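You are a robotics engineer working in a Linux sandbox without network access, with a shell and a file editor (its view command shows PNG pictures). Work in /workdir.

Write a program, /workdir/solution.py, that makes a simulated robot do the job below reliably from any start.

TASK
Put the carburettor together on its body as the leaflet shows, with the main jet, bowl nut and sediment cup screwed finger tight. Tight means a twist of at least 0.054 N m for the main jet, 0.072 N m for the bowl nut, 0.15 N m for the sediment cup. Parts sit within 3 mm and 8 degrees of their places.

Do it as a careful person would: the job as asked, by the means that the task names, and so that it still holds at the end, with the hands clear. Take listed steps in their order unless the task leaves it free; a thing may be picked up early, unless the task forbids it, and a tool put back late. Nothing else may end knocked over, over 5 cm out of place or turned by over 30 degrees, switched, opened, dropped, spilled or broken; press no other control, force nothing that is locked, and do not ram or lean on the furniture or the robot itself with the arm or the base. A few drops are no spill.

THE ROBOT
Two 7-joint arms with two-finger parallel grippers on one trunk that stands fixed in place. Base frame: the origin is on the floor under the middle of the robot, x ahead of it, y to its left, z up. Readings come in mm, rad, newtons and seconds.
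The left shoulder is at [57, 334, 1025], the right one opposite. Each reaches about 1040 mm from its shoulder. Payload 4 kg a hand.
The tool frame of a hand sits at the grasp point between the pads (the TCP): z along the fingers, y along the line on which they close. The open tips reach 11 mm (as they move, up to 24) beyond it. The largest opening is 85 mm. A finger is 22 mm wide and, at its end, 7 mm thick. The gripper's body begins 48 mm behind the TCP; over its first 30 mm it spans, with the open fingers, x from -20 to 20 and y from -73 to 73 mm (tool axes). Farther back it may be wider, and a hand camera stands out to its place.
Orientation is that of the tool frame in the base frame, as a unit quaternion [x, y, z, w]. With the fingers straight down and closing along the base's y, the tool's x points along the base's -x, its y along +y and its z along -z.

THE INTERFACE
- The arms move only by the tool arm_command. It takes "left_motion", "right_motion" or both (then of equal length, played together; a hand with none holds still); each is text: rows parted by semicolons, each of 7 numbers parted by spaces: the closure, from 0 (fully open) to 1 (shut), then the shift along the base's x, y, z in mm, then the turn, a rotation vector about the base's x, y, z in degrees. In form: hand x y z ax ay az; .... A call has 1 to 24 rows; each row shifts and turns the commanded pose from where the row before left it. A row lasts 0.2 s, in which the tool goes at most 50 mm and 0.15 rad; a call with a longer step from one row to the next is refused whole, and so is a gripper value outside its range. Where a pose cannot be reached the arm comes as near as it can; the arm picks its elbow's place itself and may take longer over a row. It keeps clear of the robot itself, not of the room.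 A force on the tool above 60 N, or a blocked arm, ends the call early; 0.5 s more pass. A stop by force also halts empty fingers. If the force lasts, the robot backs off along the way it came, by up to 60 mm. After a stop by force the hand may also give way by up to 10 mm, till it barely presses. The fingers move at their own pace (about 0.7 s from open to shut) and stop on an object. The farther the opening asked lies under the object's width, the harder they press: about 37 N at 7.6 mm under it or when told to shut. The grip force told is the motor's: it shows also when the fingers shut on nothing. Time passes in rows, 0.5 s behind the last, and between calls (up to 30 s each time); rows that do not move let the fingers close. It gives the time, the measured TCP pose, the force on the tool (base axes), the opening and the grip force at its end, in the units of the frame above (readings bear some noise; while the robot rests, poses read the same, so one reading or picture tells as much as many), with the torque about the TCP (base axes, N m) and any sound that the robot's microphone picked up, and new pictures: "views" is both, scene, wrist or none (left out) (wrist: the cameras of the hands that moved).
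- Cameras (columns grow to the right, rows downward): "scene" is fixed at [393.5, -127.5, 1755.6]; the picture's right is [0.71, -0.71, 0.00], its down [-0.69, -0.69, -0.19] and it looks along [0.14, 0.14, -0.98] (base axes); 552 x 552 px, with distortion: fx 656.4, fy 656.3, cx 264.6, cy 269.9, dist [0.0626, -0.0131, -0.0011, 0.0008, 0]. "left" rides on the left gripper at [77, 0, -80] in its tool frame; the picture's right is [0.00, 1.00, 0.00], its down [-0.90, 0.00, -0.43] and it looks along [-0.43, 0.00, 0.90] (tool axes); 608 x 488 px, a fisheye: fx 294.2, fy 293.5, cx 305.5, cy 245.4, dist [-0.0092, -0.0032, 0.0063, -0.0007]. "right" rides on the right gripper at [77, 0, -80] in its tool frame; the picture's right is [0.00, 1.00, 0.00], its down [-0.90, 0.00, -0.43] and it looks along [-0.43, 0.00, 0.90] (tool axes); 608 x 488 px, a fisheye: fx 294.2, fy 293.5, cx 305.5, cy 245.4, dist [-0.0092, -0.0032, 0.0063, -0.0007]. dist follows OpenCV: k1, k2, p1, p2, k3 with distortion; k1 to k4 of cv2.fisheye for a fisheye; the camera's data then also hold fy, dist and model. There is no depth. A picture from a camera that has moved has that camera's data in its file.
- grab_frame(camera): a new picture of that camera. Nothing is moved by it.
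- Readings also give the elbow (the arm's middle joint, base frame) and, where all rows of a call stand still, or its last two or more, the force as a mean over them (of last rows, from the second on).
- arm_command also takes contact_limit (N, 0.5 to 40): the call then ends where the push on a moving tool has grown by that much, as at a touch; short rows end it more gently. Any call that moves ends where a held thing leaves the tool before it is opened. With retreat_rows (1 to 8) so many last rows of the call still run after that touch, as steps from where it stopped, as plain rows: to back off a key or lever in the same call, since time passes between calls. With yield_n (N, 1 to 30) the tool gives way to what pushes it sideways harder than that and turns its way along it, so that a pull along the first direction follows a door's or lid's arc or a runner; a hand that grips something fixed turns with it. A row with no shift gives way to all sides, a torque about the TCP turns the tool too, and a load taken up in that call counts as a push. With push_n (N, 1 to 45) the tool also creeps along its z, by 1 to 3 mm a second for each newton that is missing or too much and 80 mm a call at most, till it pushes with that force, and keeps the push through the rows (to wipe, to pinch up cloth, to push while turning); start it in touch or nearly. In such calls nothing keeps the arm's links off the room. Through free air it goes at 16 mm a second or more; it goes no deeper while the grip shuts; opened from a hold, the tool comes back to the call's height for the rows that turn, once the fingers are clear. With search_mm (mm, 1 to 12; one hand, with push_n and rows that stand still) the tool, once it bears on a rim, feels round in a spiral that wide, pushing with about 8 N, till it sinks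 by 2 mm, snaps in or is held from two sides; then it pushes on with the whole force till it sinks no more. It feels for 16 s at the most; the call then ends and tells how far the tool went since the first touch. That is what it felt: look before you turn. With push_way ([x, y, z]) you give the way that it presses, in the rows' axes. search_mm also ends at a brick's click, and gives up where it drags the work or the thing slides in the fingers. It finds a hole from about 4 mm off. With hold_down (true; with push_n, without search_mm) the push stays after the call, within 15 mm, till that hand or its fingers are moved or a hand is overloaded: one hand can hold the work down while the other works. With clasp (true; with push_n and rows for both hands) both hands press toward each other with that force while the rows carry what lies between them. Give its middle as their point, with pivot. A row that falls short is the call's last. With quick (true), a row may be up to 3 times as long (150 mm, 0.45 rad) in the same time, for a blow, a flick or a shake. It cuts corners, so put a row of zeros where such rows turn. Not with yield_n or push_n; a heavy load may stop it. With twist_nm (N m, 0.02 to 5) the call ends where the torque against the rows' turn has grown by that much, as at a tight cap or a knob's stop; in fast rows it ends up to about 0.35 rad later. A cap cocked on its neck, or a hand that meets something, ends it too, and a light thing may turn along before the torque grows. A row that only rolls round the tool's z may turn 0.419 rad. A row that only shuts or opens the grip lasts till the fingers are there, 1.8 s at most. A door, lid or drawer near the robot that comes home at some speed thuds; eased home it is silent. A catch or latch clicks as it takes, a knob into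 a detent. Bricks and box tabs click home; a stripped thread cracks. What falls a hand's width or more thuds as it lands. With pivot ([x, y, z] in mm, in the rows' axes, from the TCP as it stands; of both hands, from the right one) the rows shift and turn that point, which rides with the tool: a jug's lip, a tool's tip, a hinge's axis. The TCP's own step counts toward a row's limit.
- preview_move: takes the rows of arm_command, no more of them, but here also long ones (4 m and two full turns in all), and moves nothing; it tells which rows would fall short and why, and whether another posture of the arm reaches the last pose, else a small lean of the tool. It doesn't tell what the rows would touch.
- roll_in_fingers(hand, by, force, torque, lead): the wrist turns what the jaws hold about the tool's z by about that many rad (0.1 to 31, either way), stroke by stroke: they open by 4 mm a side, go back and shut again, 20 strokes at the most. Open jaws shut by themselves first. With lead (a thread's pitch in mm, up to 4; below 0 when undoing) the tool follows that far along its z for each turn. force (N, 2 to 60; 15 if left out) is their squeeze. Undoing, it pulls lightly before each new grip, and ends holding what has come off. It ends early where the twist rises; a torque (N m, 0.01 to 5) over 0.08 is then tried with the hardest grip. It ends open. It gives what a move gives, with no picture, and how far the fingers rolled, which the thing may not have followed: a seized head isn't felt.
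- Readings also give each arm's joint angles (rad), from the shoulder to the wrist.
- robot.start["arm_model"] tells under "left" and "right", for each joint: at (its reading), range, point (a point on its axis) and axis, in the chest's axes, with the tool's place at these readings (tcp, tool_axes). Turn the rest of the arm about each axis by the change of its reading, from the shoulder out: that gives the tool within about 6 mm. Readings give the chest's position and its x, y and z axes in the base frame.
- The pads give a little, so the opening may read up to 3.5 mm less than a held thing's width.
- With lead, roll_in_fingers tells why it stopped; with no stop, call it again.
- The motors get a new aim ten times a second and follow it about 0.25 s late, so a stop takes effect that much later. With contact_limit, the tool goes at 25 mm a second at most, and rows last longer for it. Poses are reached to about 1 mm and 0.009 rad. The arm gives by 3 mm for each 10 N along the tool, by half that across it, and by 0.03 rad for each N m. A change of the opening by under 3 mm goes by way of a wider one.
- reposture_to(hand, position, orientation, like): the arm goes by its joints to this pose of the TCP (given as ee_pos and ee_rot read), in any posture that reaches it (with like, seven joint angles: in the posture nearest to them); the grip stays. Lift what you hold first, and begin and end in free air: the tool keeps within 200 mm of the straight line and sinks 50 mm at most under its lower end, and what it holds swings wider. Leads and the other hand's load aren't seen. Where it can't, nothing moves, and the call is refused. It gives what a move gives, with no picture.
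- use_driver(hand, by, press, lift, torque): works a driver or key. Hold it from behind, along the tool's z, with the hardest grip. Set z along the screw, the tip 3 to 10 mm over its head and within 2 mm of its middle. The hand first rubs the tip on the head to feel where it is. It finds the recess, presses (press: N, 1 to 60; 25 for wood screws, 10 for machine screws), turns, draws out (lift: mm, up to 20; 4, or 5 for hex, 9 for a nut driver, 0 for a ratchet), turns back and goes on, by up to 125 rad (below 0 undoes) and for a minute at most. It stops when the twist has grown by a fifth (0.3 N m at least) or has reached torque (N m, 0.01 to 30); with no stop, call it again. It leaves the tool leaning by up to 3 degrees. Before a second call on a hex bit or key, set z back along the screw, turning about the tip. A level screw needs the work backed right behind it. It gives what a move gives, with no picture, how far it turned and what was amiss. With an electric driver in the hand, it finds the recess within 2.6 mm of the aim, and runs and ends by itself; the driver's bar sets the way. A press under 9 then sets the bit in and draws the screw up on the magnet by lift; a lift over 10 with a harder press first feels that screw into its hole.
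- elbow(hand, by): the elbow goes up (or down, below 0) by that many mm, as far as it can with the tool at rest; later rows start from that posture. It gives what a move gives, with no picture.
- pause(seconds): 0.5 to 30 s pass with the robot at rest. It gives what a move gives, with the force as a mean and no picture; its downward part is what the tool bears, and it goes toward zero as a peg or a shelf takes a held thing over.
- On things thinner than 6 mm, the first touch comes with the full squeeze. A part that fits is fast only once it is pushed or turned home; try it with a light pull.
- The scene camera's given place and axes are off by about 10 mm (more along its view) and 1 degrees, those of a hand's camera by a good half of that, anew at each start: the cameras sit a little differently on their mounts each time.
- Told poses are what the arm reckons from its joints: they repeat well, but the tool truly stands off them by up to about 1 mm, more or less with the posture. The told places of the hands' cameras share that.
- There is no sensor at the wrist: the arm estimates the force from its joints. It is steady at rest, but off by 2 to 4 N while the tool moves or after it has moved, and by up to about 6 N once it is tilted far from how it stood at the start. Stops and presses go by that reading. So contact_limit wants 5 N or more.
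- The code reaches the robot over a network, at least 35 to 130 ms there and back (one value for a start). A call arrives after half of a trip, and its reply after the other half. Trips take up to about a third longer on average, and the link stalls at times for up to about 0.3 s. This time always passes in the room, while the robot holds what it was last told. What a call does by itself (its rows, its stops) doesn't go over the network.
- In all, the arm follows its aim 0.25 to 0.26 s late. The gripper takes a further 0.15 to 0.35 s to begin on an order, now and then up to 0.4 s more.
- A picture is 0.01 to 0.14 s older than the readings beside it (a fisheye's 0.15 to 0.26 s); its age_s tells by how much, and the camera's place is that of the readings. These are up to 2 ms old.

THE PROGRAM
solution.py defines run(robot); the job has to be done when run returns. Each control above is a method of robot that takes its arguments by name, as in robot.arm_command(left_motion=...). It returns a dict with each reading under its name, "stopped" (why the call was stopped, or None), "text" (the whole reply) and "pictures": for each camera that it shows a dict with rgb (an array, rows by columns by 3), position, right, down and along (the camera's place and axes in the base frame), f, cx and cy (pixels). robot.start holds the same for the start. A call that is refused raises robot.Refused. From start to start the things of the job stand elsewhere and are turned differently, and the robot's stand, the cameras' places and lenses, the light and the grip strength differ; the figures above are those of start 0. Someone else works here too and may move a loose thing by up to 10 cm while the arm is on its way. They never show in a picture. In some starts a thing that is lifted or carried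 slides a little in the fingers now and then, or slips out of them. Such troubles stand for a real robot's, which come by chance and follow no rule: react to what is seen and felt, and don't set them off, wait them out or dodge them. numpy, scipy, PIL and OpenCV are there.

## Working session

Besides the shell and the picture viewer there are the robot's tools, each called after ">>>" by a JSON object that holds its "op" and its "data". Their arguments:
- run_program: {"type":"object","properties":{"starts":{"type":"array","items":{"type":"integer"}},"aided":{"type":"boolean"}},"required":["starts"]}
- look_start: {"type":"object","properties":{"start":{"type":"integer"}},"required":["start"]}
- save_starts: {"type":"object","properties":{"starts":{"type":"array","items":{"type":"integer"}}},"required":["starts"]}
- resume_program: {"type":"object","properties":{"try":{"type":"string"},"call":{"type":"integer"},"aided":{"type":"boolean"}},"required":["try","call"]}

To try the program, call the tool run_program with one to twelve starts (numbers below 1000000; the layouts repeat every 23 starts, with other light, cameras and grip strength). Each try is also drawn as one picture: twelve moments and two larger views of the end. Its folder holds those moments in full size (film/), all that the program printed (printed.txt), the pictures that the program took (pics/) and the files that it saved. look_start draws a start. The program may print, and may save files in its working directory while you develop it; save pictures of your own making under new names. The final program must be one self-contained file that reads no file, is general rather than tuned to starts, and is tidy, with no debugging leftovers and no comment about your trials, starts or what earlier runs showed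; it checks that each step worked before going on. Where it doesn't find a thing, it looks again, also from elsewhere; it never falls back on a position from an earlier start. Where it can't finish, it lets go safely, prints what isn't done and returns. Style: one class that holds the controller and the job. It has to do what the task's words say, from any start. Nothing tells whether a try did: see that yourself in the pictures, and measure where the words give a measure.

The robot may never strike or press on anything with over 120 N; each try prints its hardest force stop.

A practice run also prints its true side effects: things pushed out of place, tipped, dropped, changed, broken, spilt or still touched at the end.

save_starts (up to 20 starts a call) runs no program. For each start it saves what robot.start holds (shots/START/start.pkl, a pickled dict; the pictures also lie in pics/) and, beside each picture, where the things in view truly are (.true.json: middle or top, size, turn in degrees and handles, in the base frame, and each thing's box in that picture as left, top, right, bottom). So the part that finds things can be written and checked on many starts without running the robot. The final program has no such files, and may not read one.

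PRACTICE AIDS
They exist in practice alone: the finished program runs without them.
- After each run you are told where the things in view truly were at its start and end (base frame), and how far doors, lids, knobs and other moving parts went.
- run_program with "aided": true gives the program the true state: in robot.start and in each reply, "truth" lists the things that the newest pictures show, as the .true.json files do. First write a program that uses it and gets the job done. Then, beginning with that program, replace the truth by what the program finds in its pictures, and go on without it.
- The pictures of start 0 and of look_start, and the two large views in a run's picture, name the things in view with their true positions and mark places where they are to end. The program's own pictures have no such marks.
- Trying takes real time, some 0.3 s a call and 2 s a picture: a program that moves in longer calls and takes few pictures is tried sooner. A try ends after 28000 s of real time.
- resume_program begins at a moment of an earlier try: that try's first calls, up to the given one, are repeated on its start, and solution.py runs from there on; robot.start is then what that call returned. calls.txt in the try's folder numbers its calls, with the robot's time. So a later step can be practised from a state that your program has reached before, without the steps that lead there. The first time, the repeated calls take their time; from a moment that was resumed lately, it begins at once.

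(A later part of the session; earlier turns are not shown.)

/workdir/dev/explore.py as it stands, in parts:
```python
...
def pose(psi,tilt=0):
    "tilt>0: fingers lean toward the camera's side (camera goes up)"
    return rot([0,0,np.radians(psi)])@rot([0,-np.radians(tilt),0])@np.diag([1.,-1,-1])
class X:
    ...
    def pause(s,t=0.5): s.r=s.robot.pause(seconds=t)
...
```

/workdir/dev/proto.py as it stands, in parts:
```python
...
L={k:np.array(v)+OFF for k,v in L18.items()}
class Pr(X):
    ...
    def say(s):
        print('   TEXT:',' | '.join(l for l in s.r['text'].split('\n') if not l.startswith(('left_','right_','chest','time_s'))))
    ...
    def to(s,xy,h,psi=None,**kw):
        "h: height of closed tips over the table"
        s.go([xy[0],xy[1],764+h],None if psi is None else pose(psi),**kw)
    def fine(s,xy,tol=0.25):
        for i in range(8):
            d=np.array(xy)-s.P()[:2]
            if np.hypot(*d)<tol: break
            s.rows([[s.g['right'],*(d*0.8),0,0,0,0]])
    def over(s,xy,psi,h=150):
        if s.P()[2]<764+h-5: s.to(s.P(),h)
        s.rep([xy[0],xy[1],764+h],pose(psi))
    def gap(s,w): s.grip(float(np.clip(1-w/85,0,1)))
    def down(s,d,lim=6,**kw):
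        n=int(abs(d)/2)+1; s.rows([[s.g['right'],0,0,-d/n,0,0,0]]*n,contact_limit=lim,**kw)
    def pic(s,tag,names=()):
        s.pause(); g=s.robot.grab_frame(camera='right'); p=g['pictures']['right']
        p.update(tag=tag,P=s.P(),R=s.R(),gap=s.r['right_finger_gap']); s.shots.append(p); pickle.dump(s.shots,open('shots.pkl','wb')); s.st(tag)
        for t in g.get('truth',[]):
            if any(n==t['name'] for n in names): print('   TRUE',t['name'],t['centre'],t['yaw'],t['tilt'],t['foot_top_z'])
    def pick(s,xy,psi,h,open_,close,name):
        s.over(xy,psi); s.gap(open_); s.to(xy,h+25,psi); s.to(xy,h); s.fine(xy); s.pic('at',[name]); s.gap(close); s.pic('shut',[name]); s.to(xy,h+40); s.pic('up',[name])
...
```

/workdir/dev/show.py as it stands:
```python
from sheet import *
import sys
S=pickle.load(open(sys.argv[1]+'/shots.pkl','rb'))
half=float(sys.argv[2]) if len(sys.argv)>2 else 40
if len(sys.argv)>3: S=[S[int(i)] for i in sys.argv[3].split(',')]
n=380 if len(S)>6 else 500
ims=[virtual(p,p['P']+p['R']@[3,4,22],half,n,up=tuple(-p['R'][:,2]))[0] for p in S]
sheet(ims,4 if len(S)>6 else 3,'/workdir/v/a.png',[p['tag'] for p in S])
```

View /workdir/v/a.png

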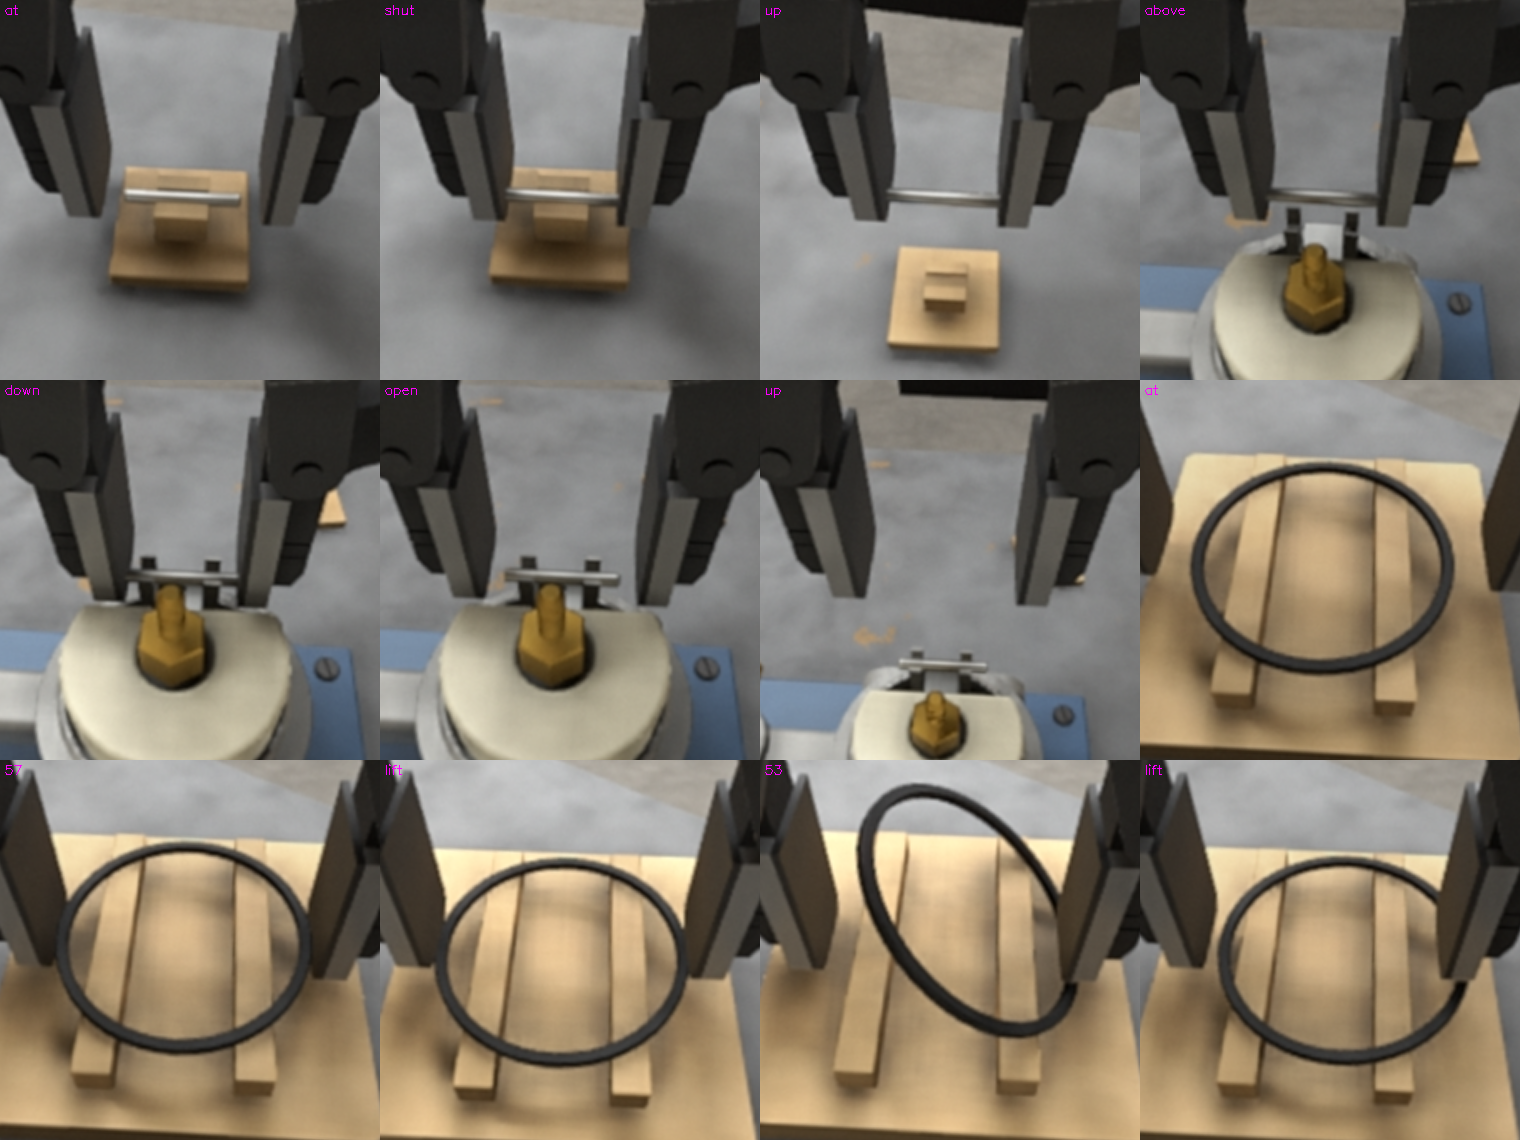

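```bash
cd /workdir; awk '$2>412 && $2<419' runs/016_start18/calls.txt | tr '\n' ';'; cat > solution.py <<'EOF'
import sys; sys.path.insert(0,'/workdir/dev')
from proto import *
def run(robot):
    x=Pr(robot); x.g['right']=1-72/85
    N='bowl seal'; p=L['seal']
    x.to(p,9.5); x.fine(p); x.pic('at',[N])
    x.gap(54); x.pic('54',[N]); x.to(p,13,step=2); x.pic('lift',[N]); x.to(p,30,step=4); x.pic('lift',[N]); x.to(p,130,step=15);x.pic('lift',[N])
    p=L['post']; x.to(p,130,0,step=15); x.to(p,100,step=15); x.fine(p); x.pic('above',[N]); x.to(p,70,step=5); x.pic('low',[N]); x.to(p,61,step=3); x.fine(p); x.pic('low',[N])
    x.gap(60); x.pic('open',[N]); x.gap(70); x.to(p,110); x.pic('up',[N])
EOF
```

```text
285 412.1 s arm_command;286 412.9 s arm_command;287 413.6 s arm_command;288 414.4 s arm_command;289 415.4 s pause;290 415.5 s grab_frame;291 416.9 s arm_command;292 417.9 s pause;293 418.0 s grab_frame;
```

>>> {"op": "resume_program", "data": {"try": "016_start18", "call": 289, "aided": true}}

```text
start 18: the program ran to its end; ended at 456 s after 47 calls; force stops 0; side effects: none; picture: runs/017_start18/film.png
truly, at the start (base frame, mm): emulsion tube middle [425.0, -86.0, 750.0], turned 176.0 degrees; float needle middle [362.0, -418.0, 750.0], turned -148.0 degrees; float middle [371.0, -473.0, 748.0], turned 20.0 degrees; hinge pin middle [386.0, -357.0, 755.0], turned -82.0 degrees; bowl seal middle [386.0, -603.0, 759.0], turned -59.0 degrees; float bowl middle [530.0, -653.0, 755.0], turned -161.0 degrees; fibre washer middle [490.0, -183.0, 761.0], turned -86.0 degrees; fuel strainer middle [364.0, -168.0, 751.0], turned 28.0 degrees; cup seal middle [496.0, -262.0, 761.0], turned -86.0 degrees; main jet middle [476.0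, -74.0, 754.0], turned 4.0 degrees; bowl nut middle [336.0, -263.0, 745.0], turned -138.0 degrees; sediment cup middle [556.0, -745.0, 756.0], turned 43.0 degrees; seal board middle [386.0, -603.0, 749.0], turned -59.0 degrees; notched rest middle [385.0, -357.0, 747.0], turned -82.0 degrees; jet board middle [465.0, -205.0, 750.0], turned -86.0 degrees; carburettor leaflet middle [690.0, -409.0, 873.0], turned -90.0 degrees
truly, at the end (base frame, mm): float middle [505.0, -404.0, 814.0], turned -90.0 degrees; hinge pin middle [485.0, -404.0, 819.0], turned -90.0 degrees; bowl seal middle [387.0, -604.0, 759.0], turned -59.0 degrees; float bowl middle [530.0, -653.0, 755.0], turned -161.0 degrees; fibre washer middle [490.0, -183.0, 761.0], turned -86.0 degrees; fuel strainer middle [364.0, -168.0, 751.0], turned 28.0 degrees; cup seal middle [496.0, -262.0, 761.0], turned -86.0 degrees; main jet middle [505.0, -405.0, 829.0], turned -30.0 degrees; bowl nut middle [336.0, -263.0, 745.0], turned -138.0 degrees; sediment cup middle [556.0, -745.0, 756.0], turned 43.0 degrees; notched rest middle [385.0, -357.0, 747.0], turned -82.0 degrees; carburettor leaflet middle [690.0, -409.0, 873.0], turned -90.0 degrees; jet board middle [465.0, -205.0, 750.0], turned -86.0 degrees; seal board middle [386.0, -603.0, 749.0], turned -59.0 degrees; door lever middle [716.0, 262.0, 1021.0], turned to -0.0 degrees (shut 0.0, open 40.0)
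truly, parts that move: door lever turns from 0 (shut) to 40 (open) degrees: -0 at the start, -0 to -0 on the way, -0 at the end
```

```bash
cd /workdir; cat runs/017_start18/log.txt | cut -c1-170; python dev/show.py runs/017_start18 45;  tail -n 3 runs/017_start18/calls.txt | tr '\n' ';'
```

```text
423 at [386.4, -603.4, 773.8] psi 31.0 lean 0.1 F [-0.7, -1.8, -0.4] T [0.15, -0.21, -0.07] gap 72.2 0.1 
   TRUE bowl seal [386.0, -603.0, 759.0] -59.0 0 [758.0, 760.0]
426 54 [386.4, -603.4, 773.9] psi 31.0 lean 0.1 F [0.0, -1.0, -0.7] T [0.05, -0.05, -0.1] gap 54.2 1.4 
   TRUE bowl seal [386.0, -603.0, 759.0] -59.0 0 [758.0, 761.0]
428 lift [386.4, -605.0, 776.7] psi 31.0 lean 0.1 F [-1.0, -1.2, -0.2] T [0.09, -0.13, -0.12] gap 55.0 0.7 
   TRUE bowl seal [386.0, -605.0, 759.0] -59.0 0 [758.0, 760.0]
431 lift [386.4, -603.6, 793.7] psi 31.0 lean 0.1 F [0.0, -2.0, -2.1] T [0.32, 0.04, -0.2] gap 53.8 0.0 
   TRUE bowl seal [387.0, -604.0, 759.0] -59.0 0 [758.0, 760.0]
434 lift [386.5, -603.3, 894.3] psi 31.0 lean 0.1 F [-0.5, -0.7, -1.2] T [-0.1, -0.12, -0.14] gap 53.8 0.0 
   TRUE bowl seal [387.0, -604.0, 759.0] -59.0 0 [758.0, 760.0]
440 above [505.0, -405.4, 865.0] psi -0.0 lean 0.4 F [-0.2, -0.3, 1.1] T [0.02, -0.03, -0.12] gap 53.8 0.1 
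   TRUE bowl seal [387.0, -604.0, 759.0] -59.0 0 [758.0, 760.0]
443 low [504.8, -405.2, 834.2] psi -0.0 lean 0.4 F [0.2, 1.1, 0.0] T [-0.04, 0.01, -0.12] gap 53.8 0.1 
   TRUE bowl seal [387.0, -604.0, 759.0] -59.0 0 [758.0, 760.0]
450 low [504.5, -405.2, 824.6] psi -0.0 lean 0.4 F [0.8, -0.2, -1.4] T [0.03, 0.23, -0.01] gap 53.8 0.1 
   TRUE bowl seal [387.0, -604.0, 759.0] -59.0 0 [758.0, 760.0]
453 open [504.5, -405.2, 824.6] psi -0.0 lean 0.3 F [0.8, -0.7, -1.0] T [0.1, 0.23, -0.05] gap 60.1 0.0 
   TRUE bowl seal [387.0, -604.0, 759.0] -59.0 0 [758.0, 760.0]
456 up [504.6, -405.1, 874.3] psi -0.0 lean 0.3 F [-0.1, 0.8, -0.3] T [-0.05, -0.02, -0.08] gap 69.8 0.0 
   TRUE bowl seal [387.0, -604.0, 759.0] -59.0 0 [758.0, 760.0]
334 454.9 s arm_command;335 455.9 s pause;336 456.0 s grab_frame;
```

View /workdir/v/a.png

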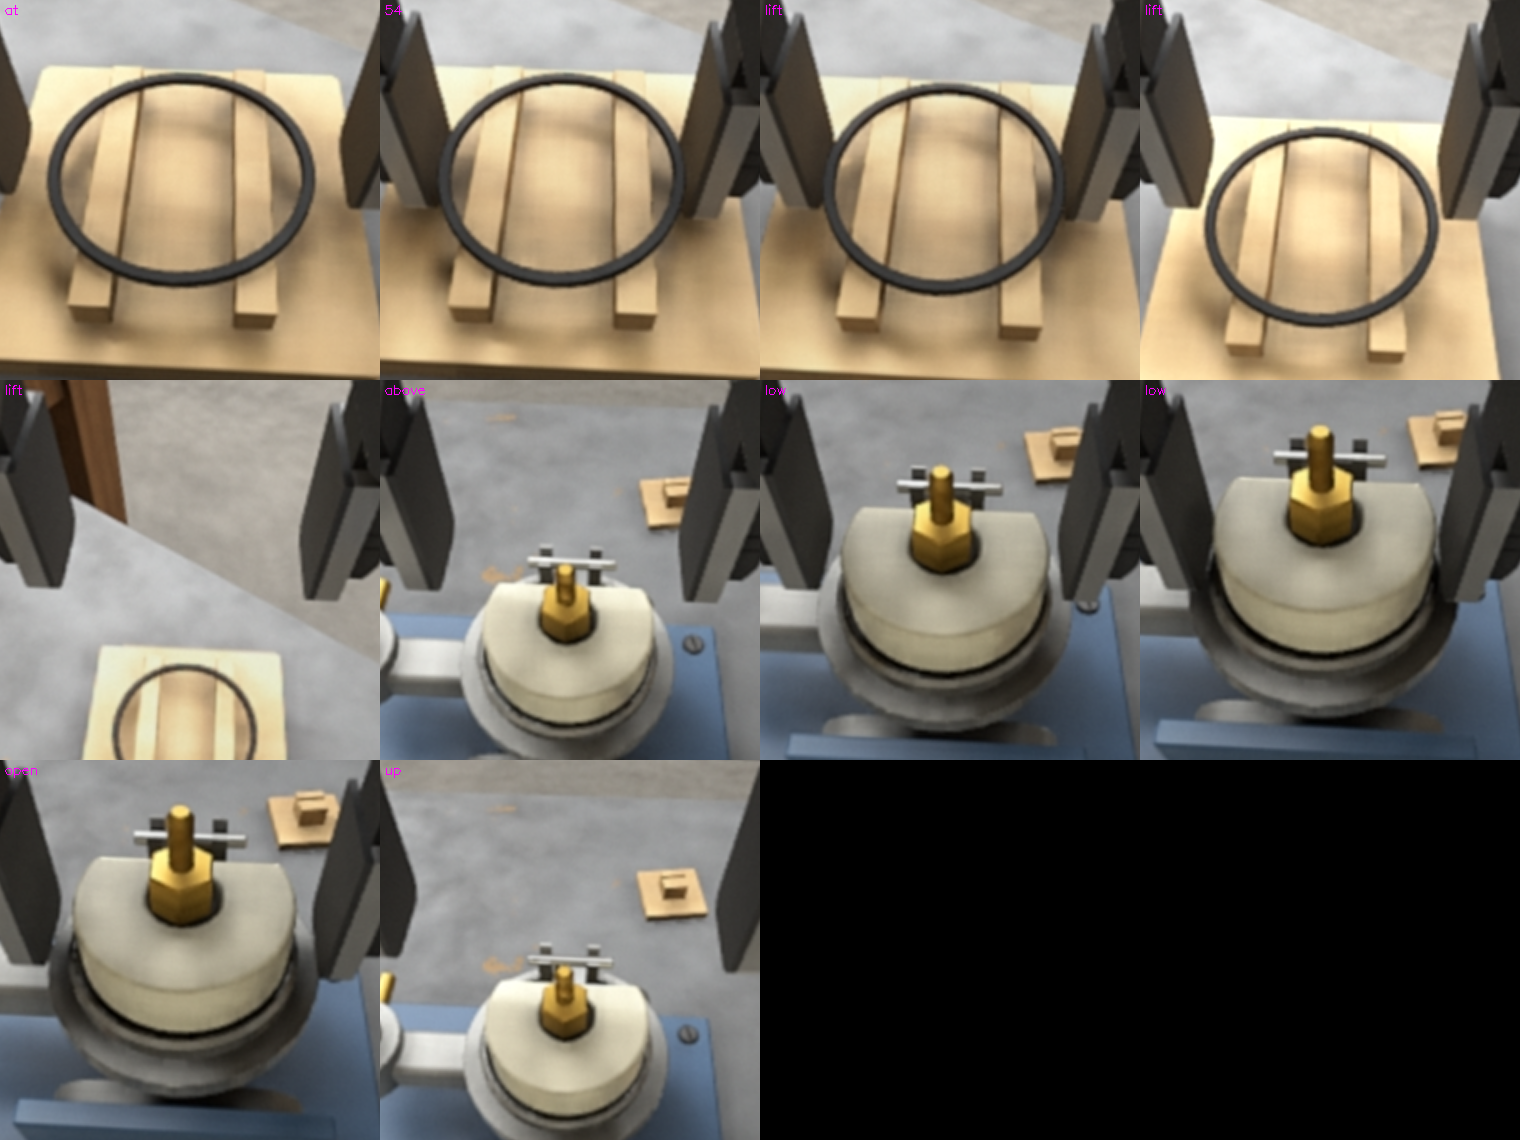

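```bash
cd /workdir; cat > solution.py <<'EOF'
import sys; sys.path.insert(0,'/workdir/dev')
from proto import *
def run(robot):
    x=Pr(robot); x.g['right']=1-72/85
    N='bowl seal'; p=L['seal']
    for w in (52,49,44,30):
        x.to(p,9.5); x.fine(p); x.gap(w); x.pic(str(w),[N]); x.to(p,14,step=2); x.pic('lift',[N]); x.pause(5); x.pic('wait',[N]); x.to(p,9.5,step=2); x.gap(68)
EOF
```

```text
(no output)
```

>>> {"op": "resume_program", "data": {"try": "016_start18", "call": 289, "aided": true}}

```text
start 18: the program ran to its end; ended at 491 s after 72 calls; force stops 0; side effects: none; picture: runs/018_start18/film.png
truly, at the start (base frame, mm): emulsion tube middle [425.0, -86.0, 750.0], turned 176.0 degrees; float needle middle [362.0, -418.0, 750.0], turned -148.0 degrees; float middle [371.0, -473.0, 748.0], turned 20.0 degrees; hinge pin middle [386.0, -357.0, 755.0], turned -82.0 degrees; bowl seal middle [386.0, -603.0, 759.0], turned -59.0 degrees; float bowl middle [530.0, -653.0, 755.0], turned -161.0 degrees; fibre washer middle [490.0, -183.0, 761.0], turned -86.0 degrees; fuel strainer middle [364.0, -168.0, 751.0], turned 28.0 degrees; cup seal middle [496.0, -262.0, 761.0], turned -86.0 degrees; main jet middle [476.0, -74.0, 754.0], turned 4.0 degrees; bowl nut middle [336.0, -263.0, 745.0], turned -138.0 degrees; sediment cup middle [556.0, -745.0, 756.0], turned 43.0 degrees; seal board middle [386.0, -603.0, 749.0], turned -59.0 degrees; notched rest middle [385.0, -357.0, 747.0], turned -82.0 degrees; jet board middle [465.0, -205.0, 750.0], turned -86.0 degrees; carburettor leaflet middle [690.0, -409.0, 873.0], turned -90.0 degrees
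truly, at the end (base frame, mm): float middle [505.0, -404.0, 814.0], turned -90.0 degrees; bowl seal middle [385.0, -604.0, 759.0], turned -58.0 degrees; float bowl middle [530.0, -653.0, 755.0], turned -161.0 degrees; fibre washer middle [490.0, -183.0, 761.0], turned -86.0 degrees; fuel strainer middle [364.0, -168.0, 751.0], turned 28.0 degrees; cup seal middle [496.0, -262.0, 761.0], turned -86.0 degrees; main jet middle [505.0, -405.0, 829.0], turned -30.0 degrees; bowl nut middle [336.0, -263.0, 745.0], turned -138.0 degrees; sediment cup middle [556.0, -745.0, 756.0], turned 43.0 degrees; seal board middle [387.0, -603.0, 749.0], turned -59.0 degrees; notched rest middle [385.0, -357.0, 747.0], turned -82.0 degrees; carburettor leaflet middle [690.0, -409.0, 873.0], turned -90.0 degrees; jet board middle [465.0, -205.0, 750.0], turned -86.0 degrees; door lever middle [716.0, 262.0, 1021.0], turned to -0.0 degrees (shut 0.0, open 40.0)
truly, parts that move: door lever turns from 0 (shut) to 40 (open) degrees: -0 at the start, -0 to -0 on the way, -0 at the end
/workdir/dev/proto.py:15: RuntimeWarning: invalid value encountered in arccos
  print('%.0f'%r['time_s'],tag,r[h+'_ee_pos'],'psi %.1f lean %.1f'%(s.psi(),np.degrees(np.arccos(-R[2,2]))),'F',r[h+'_wrist_force'],'T',r[h+'_ft_torque'],'gap',r[h+'_finger_gap'],r[h+'_finger_force'],r['stopped'] or '')
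```

```bash
cd /workdir; cat runs/018_start18/log.txt | sed -E 's/psi.*gap/gap/' | cut -c1-170; python dev/show.py runs/018_start18 45;  tail -n 3 runs/018_start18/calls.txt | tr '\n' ';'
```

```text
425 52 [386.5, -603.3, 773.9] gap 52.3 1.2 
   TRUE bowl seal [386.0, -603.0, 759.0] -59.0 0 [758.0, 761.0]
427 lift [386.5, -604.7, 777.8] gap 52.6 0.9 
   TRUE bowl seal [386.0, -604.0, 759.0] -59.0 0 [758.0, 761.0]
434 wait [386.5, -604.7, 777.7] gap 52.3 0.3 
   TRUE bowl seal [386.0, -604.0, 759.0] -59.0 0 [758.0, 761.0]
445 49 [387.1, -603.6, 773.4] gap 49.9 0.7 
   TRUE bowl seal [386.0, -604.0, 759.0] -59.0 0 [758.0, 761.0]
447 lift [386.0, -603.4, 777.9] gap 50.3 1.2 
   TRUE bowl seal [385.0, -604.0, 759.0] -59.0 0 [758.0, 761.0]
454 wait [385.9, -603.4, 777.9] gap 50.3 1.0 
   TRUE bowl seal [385.0, -604.0, 759.0] -58.0 0 [758.0, 761.0]
460 44 [386.3, -603.7, 773.0] gap 44.5 0.4 
   TRUE bowl seal [385.0, -604.0, 759.0] -58.0 0 [758.0, 761.0]
462 lift [386.3, -603.6, 778.1] gap 44.5 0.8 
   TRUE bowl seal [385.0, -604.0, 759.0] -58.0 0 [758.0, 760.0]
469 wait [386.3, -603.5, 778.1] gap 44.5 0.3 
   TRUE bowl seal [385.0, -604.0, 759.0] -58.0 0 [758.0, 761.0]
480 30 [385.8, -603.7, 775.1] gap 40.2 18.9 
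   TRUE bowl seal [385.0, -604.0, 759.0] -58.0 0 [758.0, 760.0]
482 lift [387.1, -603.3, 775.9] gap 40.2 18.6 
   TRUE bowl seal [386.0, -604.0, 760.0] -58.0 0 [759.0, 762.0]
489 wait [387.0, -603.3, 775.9] gap 40.2 18.5 
   TRUE bowl seal [386.0, -604.0, 760.0] -58.0 0 [759.0, 762.0]
359 489.0 s grab_frame;360 489.9 s arm_command;361 491.3 s arm_command;
```

View /workdir/v/a.png

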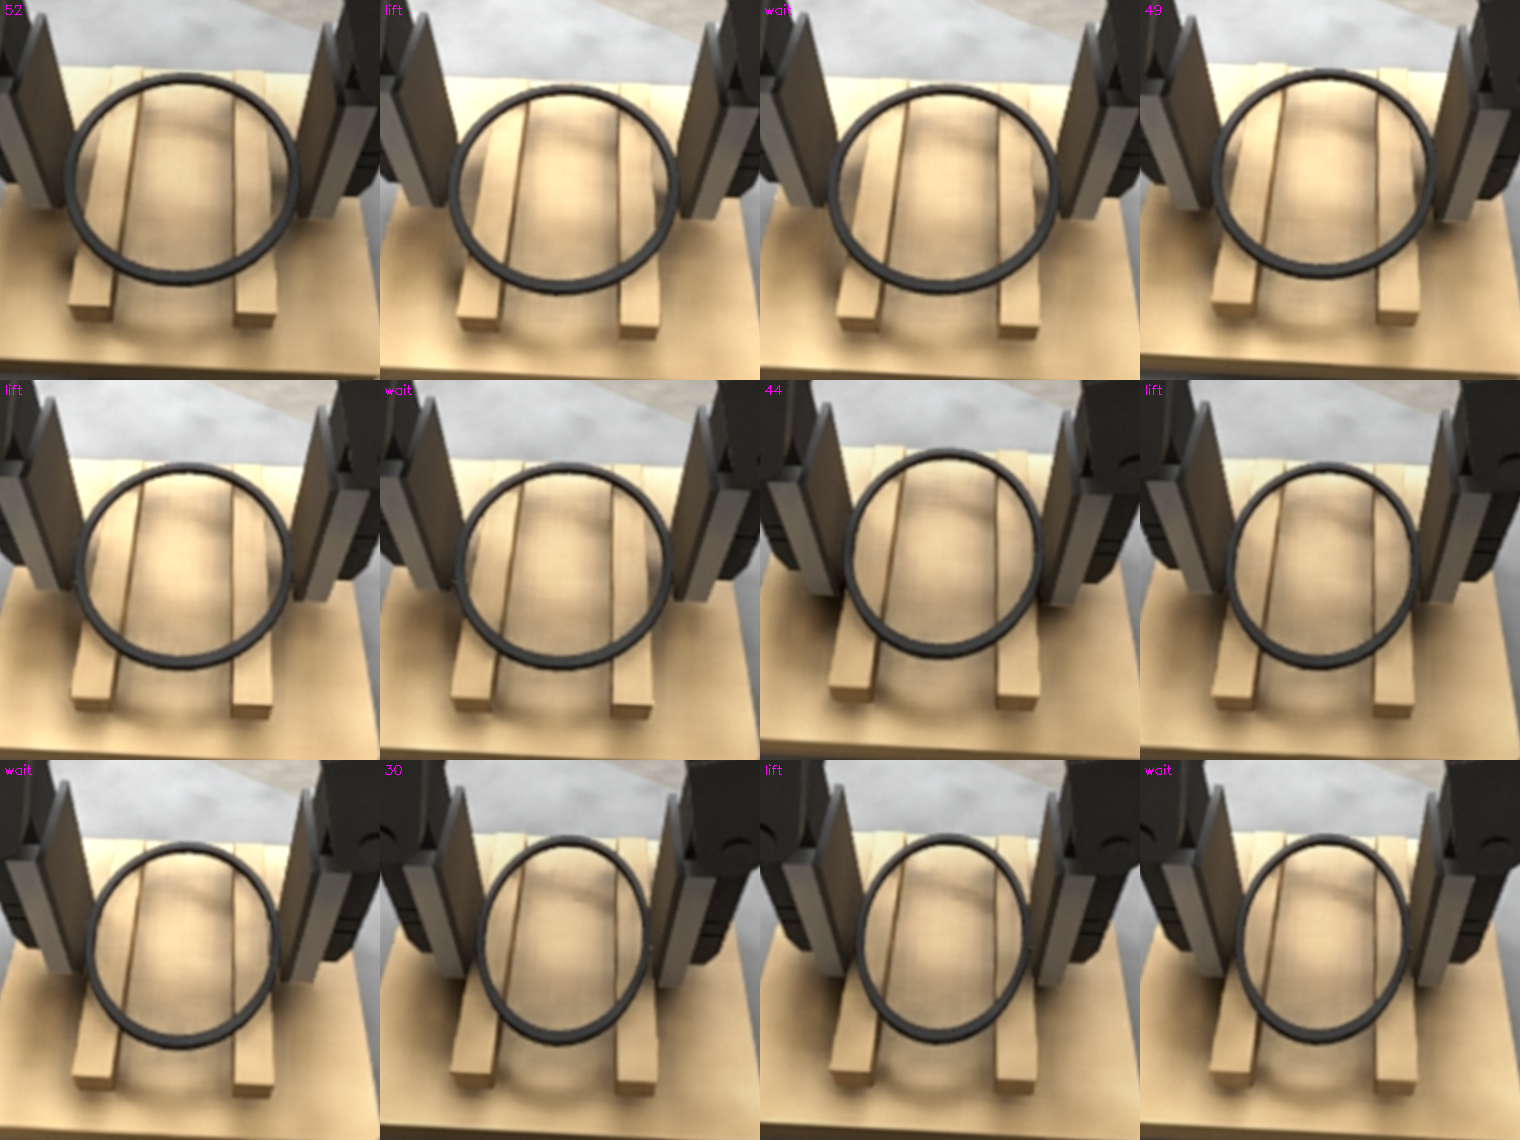

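```bash
cd /workdir; cat > solution.py <<'EOF'
import sys; sys.path.insert(0,'/workdir/dev')
from proto import *
def run(robot):
    x=Pr(robot); x.g['right']=1-72/85
    N='bowl seal'; p=L['seal']; psi=-59
    x.to(p,40); p=p+26.95*pose(psi)[:2,1]; x.gap(15); x.to(p,40,psi); x.to(p,24); x.fine(p); x.down(8.5); x.pic('at',[N])
    x.gap(0); x.pic('shut',[N]); x.to(p,30,step=4); x.pic('lift',[N]); x.to(p,130,step=25)
    p=L['post']+26.95*pose(0)[:2,1]; x.to(p,130,0,step=25); x.to(p,110,step=15); x.fine(p); x.pic('above',[N]); x.to(p,83,step=5); x.fine(p); x.pic('low',[N])
    x.gap(10); x.pic('open',[N]); x.to(L['post']+[0,-20],110); x.gap(70); x.to(L['post'],110); x.pic('up',[N])
EOF
```

```text
(no output)
```

>>> {"op": "resume_program", "data": {"try": "016_start18", "call": 289, "aided": true}}

```text
start 18: the program ran to its end; ended at 447 s after 32 calls; force stops 0; side effects: none; picture: runs/019_start18/film.png
truly, at the start (base frame, mm): emulsion tube middle [425.0, -86.0, 750.0], turned 176.0 degrees; float needle middle [362.0, -418.0, 750.0], turned -148.0 degrees; float middle [371.0, -473.0, 748.0], turned 20.0 degrees; hinge pin middle [386.0, -357.0, 755.0], turned -82.0 degrees; bowl seal middle [386.0, -603.0, 759.0], turned -59.0 degrees; float bowl middle [530.0, -653.0, 755.0], turned -161.0 degrees; fibre washer middle [490.0, -183.0, 761.0], turned -86.0 degrees; fuel strainer middle [364.0, -168.0, 751.0], turned 28.0 degrees; cup seal middle [496.0, -262.0, 761.0], turned -86.0 degrees; main jet middle [476.0, -74.0, 754.0], turned 4.0 degrees; bowl nut middle [336.0, -263.0, 745.0], turned -138.0 degrees; sediment cup middle [556.0, -745.0, 756.0], turned 43.0 degrees; seal board middle [386.0, -603.0, 749.0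], turned -59.0 degrees; notched rest middle [385.0, -357.0, 747.0], turned -82.0 degrees; jet board middle [465.0, -205.0, 750.0], turned -86.0 degrees; carburettor leaflet middle [690.0, -409.0, 873.0], turned -90.0 degrees
truly, at the end (base frame, mm): float middle [505.0, -404.0, 814.0], turned -90.0 degrees; hinge pin middle [485.0, -404.0, 819.0], turned -90.0 degrees; bowl seal middle [505.0, -405.0, 801.0], turned -2.0 degrees; float bowl middle [530.0, -653.0, 755.0], turned -161.0 degrees; fibre washer middle [490.0, -183.0, 761.0], turned -86.0 degrees; fuel strainer middle [364.0, -168.0, 751.0], turned 28.0 degrees; cup seal middle [496.0, -262.0, 761.0], turned -86.0 degrees; main jet middle [505.0, -405.0, 829.0], turned -30.0 degrees; bowl nut middle [336.0, -263.0, 745.0], turned -138.0 degrees; sediment cup middle [556.0, -745.0, 756.0], turned 43.0 degrees; notched rest middle [385.0, -357.0, 747.0], turned -82.0 degrees; carburettor leaflet middle [690.0, -409.0, 873.0], turned -90.0 degrees; jet board middle [465.0, -205.0, 750.0], turned -86.0 degrees; seal board middle [386.0, -603.0, 749.0], turned -59.0 degrees; door lever middle [716.0, 262.0, 1021.0], turned to -0.0 degrees (shut 0.0, open 40.0)
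truly, parts that move: door lever turns from 0 (shut) to 40 (open) degrees: -0 at the start, -0 to -0 on the way, -0 at the end
```

```bash
cd /workdir; cat runs/019_start18/log.txt | sed -E 's/T \[.*gap/gap/' | cut -c1-170; python dev/show.py runs/019_start18 65;  tail -n 3 runs/019_start18/calls.txt | tr '\n' ';'
```

```text
426 at [362.8, -618.4, 780.1] psi -59.0 lean 0.1 F [-0.1, 0.2, 0.0] gap 15.2 0.1 
   TRUE bowl seal [386.0, -603.0, 759.0] -59.0 0 [758.0, 760.0]
428 shut [362.9, -618.4, 780.1] psi -59.0 lean 0.1 F [-0.2, -0.3, 0.1] gap 4.3 18.1 
   TRUE bowl seal [386.0, -604.0, 760.0] -59.0 0 [759.0, 761.0]
430 lift [363.6, -617.6, 794.1] psi -59.0 lean 0.1 F [-0.2, -0.5, -2.0] gap 4.3 17.7 
   TRUE bowl seal [387.0, -603.0, 774.0] -59.0 0 [772.0, 775.0]
436 above [504.8, -432.2, 874.8] psi -0.2 lean 0.3 F [-0.4, 1.2, 1.2] gap 4.3 18.6 
   TRUE bowl seal [505.0, -405.0, 854.0] 0.0 0 [853.0, 856.0]
440 low [504.8, -432.4, 847.0] psi -0.2 lean 0.3 F [-1.1, 0.2, 0.6] gap 4.3 18.1 
   TRUE bowl seal [505.0, -405.0, 827.0] 0.0 0 [825.0, 828.0]
442 open [504.8, -432.4, 847.0] psi -0.2 lean 0.3 F [-1.0, -0.2, 0.2] gap 10.1 0.1 
   TRUE bowl seal [505.0, -405.0, 801.0] -2.0 0 [800.0, 803.0]
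447 up [505.0, -405.6, 873.6] psi -0.1 lean 0.3 F [-1.2, -1.7, -0.6] gap 70.6 0.0 
   TRUE bowl seal [505.0, -405.0, 801.0] -2.0 0 [800.0, 803.0]
319 445.7 s arm_command;320 446.8 s pause;321 446.8 s grab_frame;
```

View /workdir/v/a.png

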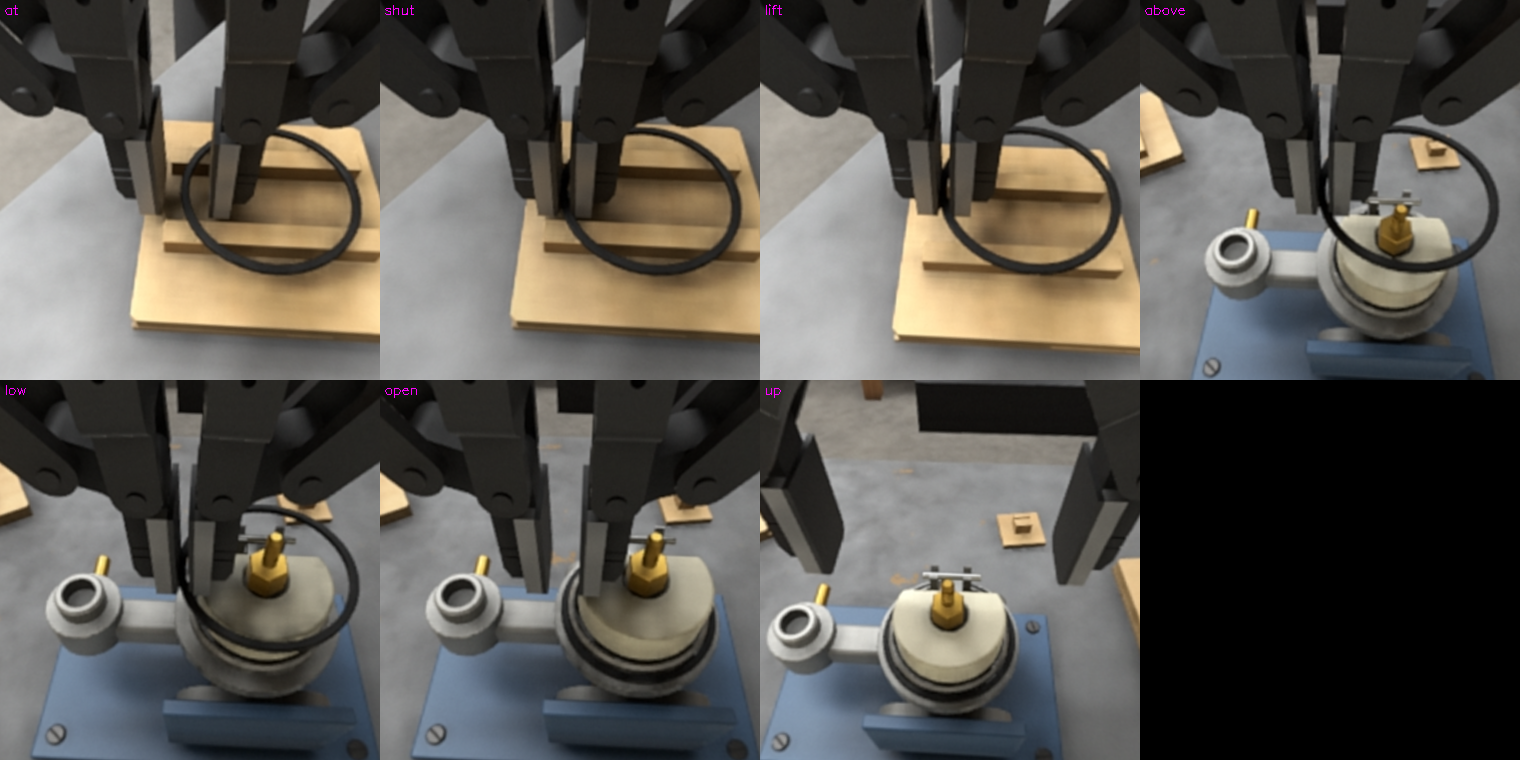

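```bash
cd /workdir; cat > solution.py <<'EOF'
import sys; sys.path.insert(0,'/workdir/dev')
from proto import *
def run(robot):
    x=Pr(robot); x.g['right']=1-70/85; p=L['post']
    N='float bowl'
    x.pick(L['bowl'],0,10,78,50,N)
    x.over(p,0); x.to(p,122,0); x.fine(p); x.down(22); x.fine(p); x.down(30); x.pic('down',[N]); x.gap(72); x.to(p,125); x.pic('up',[N])
    N='fibre washer'
    x.pick(L['washer'],4,18.5,28,6,N)
    x.over(p,0); x.to(p,106,0); x.fine(p); x.pic('above',[N]); x.down(16); x.pic('down',[N]); x.gap(24); x.to(p,125); x.pic('up',[N])
    N='bowl nut'
    x.pick(L['nut'],12,4,30,4,N)
    x.over(p,0); x.to(p,112,0); x.fine(p); x.down(16); x.pic('down',[N])
    for i in range(5):
        x.r=robot.roll_in_fingers(hand='right',by=31,force=15,torque=0.12,lead=0.8); x.say(); t=x.r['text']; x.pic('rolled',[N])
        if 'stopped' in t: break
EOF
```

```text
(no output)
```

>>> {"op": "resume_program", "data": {"try": "019_start18", "call": 320, "aided": true}}

```text
start 18: the program ran to its end; ended at 729 s after 124 calls; force stops 0; side effects: none; picture: runs/020_start18/film.png
truly, at the start (base frame, mm): emulsion tube middle [425.0, -86.0, 750.0], turned 176.0 degrees; float needle middle [362.0, -418.0, 750.0], turned -148.0 degrees; float middle [371.0, -473.0, 748.0], turned 20.0 degrees; hinge pin middle [386.0, -357.0, 755.0], turned -82.0 degrees; bowl seal middle [386.0, -603.0, 759.0], turned -59.0 degrees; float bowl middle [530.0, -653.0, 755.0], turned -161.0 degrees; fibre washer middle [490.0, -183.0, 761.0], turned -86.0 degrees; fuel strainer middle [364.0, -168.0, 751.0], turned 28.0 degrees; cup seal middle [496.0, -262.0, 761.0], turned -86.0 degrees; main jet middle [476.0, -74.0, 754.0], turned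 4.0 degrees; bowl nut middle [336.0, -263.0, 745.0], turned -138.0 degrees; sediment cup middle [556.0, -745.0, 756.0], turned 43.0 degrees; seal board middle [386.0, -603.0, 749.0], turned -59.0 degrees; notched rest middle [385.0, -357.0, 747.0], turned -82.0 degrees; jet board middle [465.0, -205.0, 750.0], turned -86.0 degrees; carburettor leaflet middle [690.0, -409.0, 873.0], turned -90.0 degrees
truly, at the end (base frame, mm): float middle [505.0, -404.0, 814.0], turned -90.0 degrees; bowl seal middle [505.0, -405.0, 801.0], turned -2.0 degrees; float bowl middle [504.0, -405.0, 817.0], turned -161.0 degrees; fibre washer middle [505.0, -405.0, 833.0], turned -90.0 degrees; fuel strainer middle [364.0, -168.0, 751.0], turned 28.0 degrees; cup seal middle [496.0, -262.0, 761.0], turned -86.0 degrees; main jet middle [505.0, -405.0, 829.0], turned -30.0 degrees; bowl nut middle [505.0, -405.0, 840.0], turned -172.0 degrees; sediment cup middle [556.0, -745.0, 756.0], turned 43.0 degrees; notched rest middle [385.0, -357.0, 747.0], turned -82.0 degrees; carburettor leaflet middle [690.0, -409.0, 873.0], turned -90.0 degrees; jet board middle [465.0, -205.0, 750.0], turned -86.0 degrees; seal board middle [386.0, -603.0, 749.0], turned -59.0 degrees; door lever middle [716.0, 262.0, 1021.0], turned to -0.0 degrees (shut 0.0, open 40.0)
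truly, parts that move: door lever turns from 0 (shut) to 40 (open) degrees: -0 at the start, -0 to -0 on the way, -0 at the end; light switch rocker turns from -7 (shut) to 7 (open) degrees: 7 at the start, 7 to 7 on the way, 7 at the end
```

```bash
cd /workdir; cat runs/020_start18/log.txt | sed -E 's/T \[.*gap/gap/' | cut -c1-170; python dev/show.py runs/020_start18 45;  tail -n 3 runs/020_start18/calls.txt | tr '\n' ';'
```

```text
460 at [530.5, -654.5, 774.5] psi 0.1 lean 0.1 F [-1.7, -1.1, 0.9] gap 78.4 0.1 
   TRUE float bowl [530.0, -653.0, 755.0] -161.0 0 [740.0, 770.0]
464 shut [530.1, -654.1, 774.6] psi 0.1 lean 0.0 F [-1.4, -0.3, 0.3] gap 58.5 20.2 
   TRUE float bowl [530.0, -654.0, 755.0] -161.0 0 [740.0, 770.0]
466 up [530.3, -653.5, 813.2] psi 0.1 lean 0.0 F [0.5, -0.8, -1.8] gap 58.5 20.1 
   TRUE float bowl [531.0, -653.0, 794.0] -161.0 0 [779.0, 809.0]
STOP stopped in row 16 (right hand): the force on the tool changed by as much as was asked; the commanded pose now lies on the row's line, as far along as the tool got []
490 down [504.1, -405.5, 836.8] psi 0.1 lean 0.0 F [0.7, -1.2, 0.9] gap 58.5 20.5 
   TRUE float bowl [504.0, -405.0, 817.0] -161.0 0 [802.0, 832.0]
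493 up [504.7, -405.7, 889.2] psi 0.1 lean 0.1 F [0.5, -1.2, -0.5] gap 72.9 0.0 
   TRUE float bowl [504.0, -405.0, 817.0] -161.0 0 [802.0, 832.0]
506 at [490.0, -183.2, 782.2] psi 4.0 lean 0.4 F [0.0, -0.4, 0.2] gap 28.5 0.0 
   TRUE fibre washer [490.0, -183.0, 761.0] -86.0 0 [760.0, 762.0]
508 shut [490.1, -183.2, 782.2] psi 4.0 lean 0.4 F [-0.2, -0.5, -0.5] gap 16.0 17.5 
   TRUE fibre washer [490.0, -183.0, 761.0] -86.0 1 [760.0, 762.0]
510 up [490.0, -183.1, 821.8] psi 4.0 lean 0.4 F [0.8, 0.2, -1.8] gap 16.0 17.4 
   TRUE fibre washer [490.0, -183.0, 801.0] -86.0 1 [800.0, 802.0]
521 above [505.4, -405.3, 870.4] psi -0.2 lean 0.4 F [-1.5, -0.9, -1.2] gap 16.0 17.5 
   TRUE fibre washer [505.0, -405.0, 849.0] -90.0 2 [848.0, 851.0]
STOP stopped in row 9 (right hand): the force on the tool changed by as much as was asked; the commanded pose now lies on the row's line, as far along as the tool got []
524 down [505.1, -405.0, 857.2] psi -0.2 lean 0.4 F [-1.1, -0.2, 2.3] gap 16.0 17.3 
   TRUE fibre washer [505.0, -405.0, 836.0] -90.0 2 [835.0, 837.0]
528 up [504.9, -405.0, 888.5] psi -0.2 lean 0.4 F [-0.5, -0.1, -0.6] gap 24.2 0.1 
   TRUE fibre washer [505.0, -405.0, 833.0] -90.0 0 [832.0, 834.0]
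535 at [336.2, -263.9, 768.0] psi 11.9 lean 0.2 F [-0.5, -0.8, 0.3] gap 30.0 0.1 
   TRUE bowl nut [336.0, -263.0, 745.0] -138.0 0 [740.0, 751.0]
537 shut [336.2, -263.2, 768.4] psi 12.0 lean 0.3 F [-2.8, -1.6, -1.3] gap 14.0 19.4 
   TRUE bowl nut [335.0, -263.0, 746.0] -137.0 1 [740.0, 751.0]
539 up [336.0, -263.5, 807.2] psi 12.0 lean 0.3 F [-0.6, -0.7, -1.1] gap 14.0 19.1 
   TRUE bowl nut [335.0, -264.0, 784.0] -137.0 1 [779.0, 790.0]
STOP stopped in row 8 (right hand): the force on the tool changed by as much as was asked; the commanded pose now lies on the row's line, as far along as the tool got []
552 down [505.7, -405.1, 867.7] psi -0.3 lean 0.4 F [0.0, -0.7, 0.6] gap 14.0 19.5 
   TRUE bowl nut [505.0, -405.0, 845.0] -150.0 0 [839.0, 850.0]
   TEXT: fingers rolled: 16.406 | strokes: 6
616 rolled [505.1, -404.4, 866.0] psi 139.6 lean 0.5 F [0.6, -0.3, -0.5] gap 22.2 0.1 
   TRUE bowl nut [505.0, -405.0, 842.0] -10.0 0 [837.0, 848.0]
   TEXT: fingers rolled: 15.708 | strokes: 6
688 rolled [505.5, -404.6, 865.1] psi 139.6 lean 0.7 F [-0.5, -2.0, -0.2] gap 22.2 0.1 
   TRUE bowl nut [505.0, -405.0, 840.0] 170.0 0 [835.0, 846.0]
   TEXT: fingers rolled: 5.061 | strokes: 4 | stopped: it turns too hard, or the strokes slip, at about 0.11 N m
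729 rolled [505.9, -405.2, 865.1] psi -161.6 lean 1.0 F [-1.6, -1.5, -1.1] gap 22.6 0.0 
   TRUE bowl nut [505.0, -405.0, 840.0] -172.0 0 [834.0, 845.0]
442 727.9 s roll_in_fingers;443 728.9 s pause;444 729.0 s grab_frame;
```

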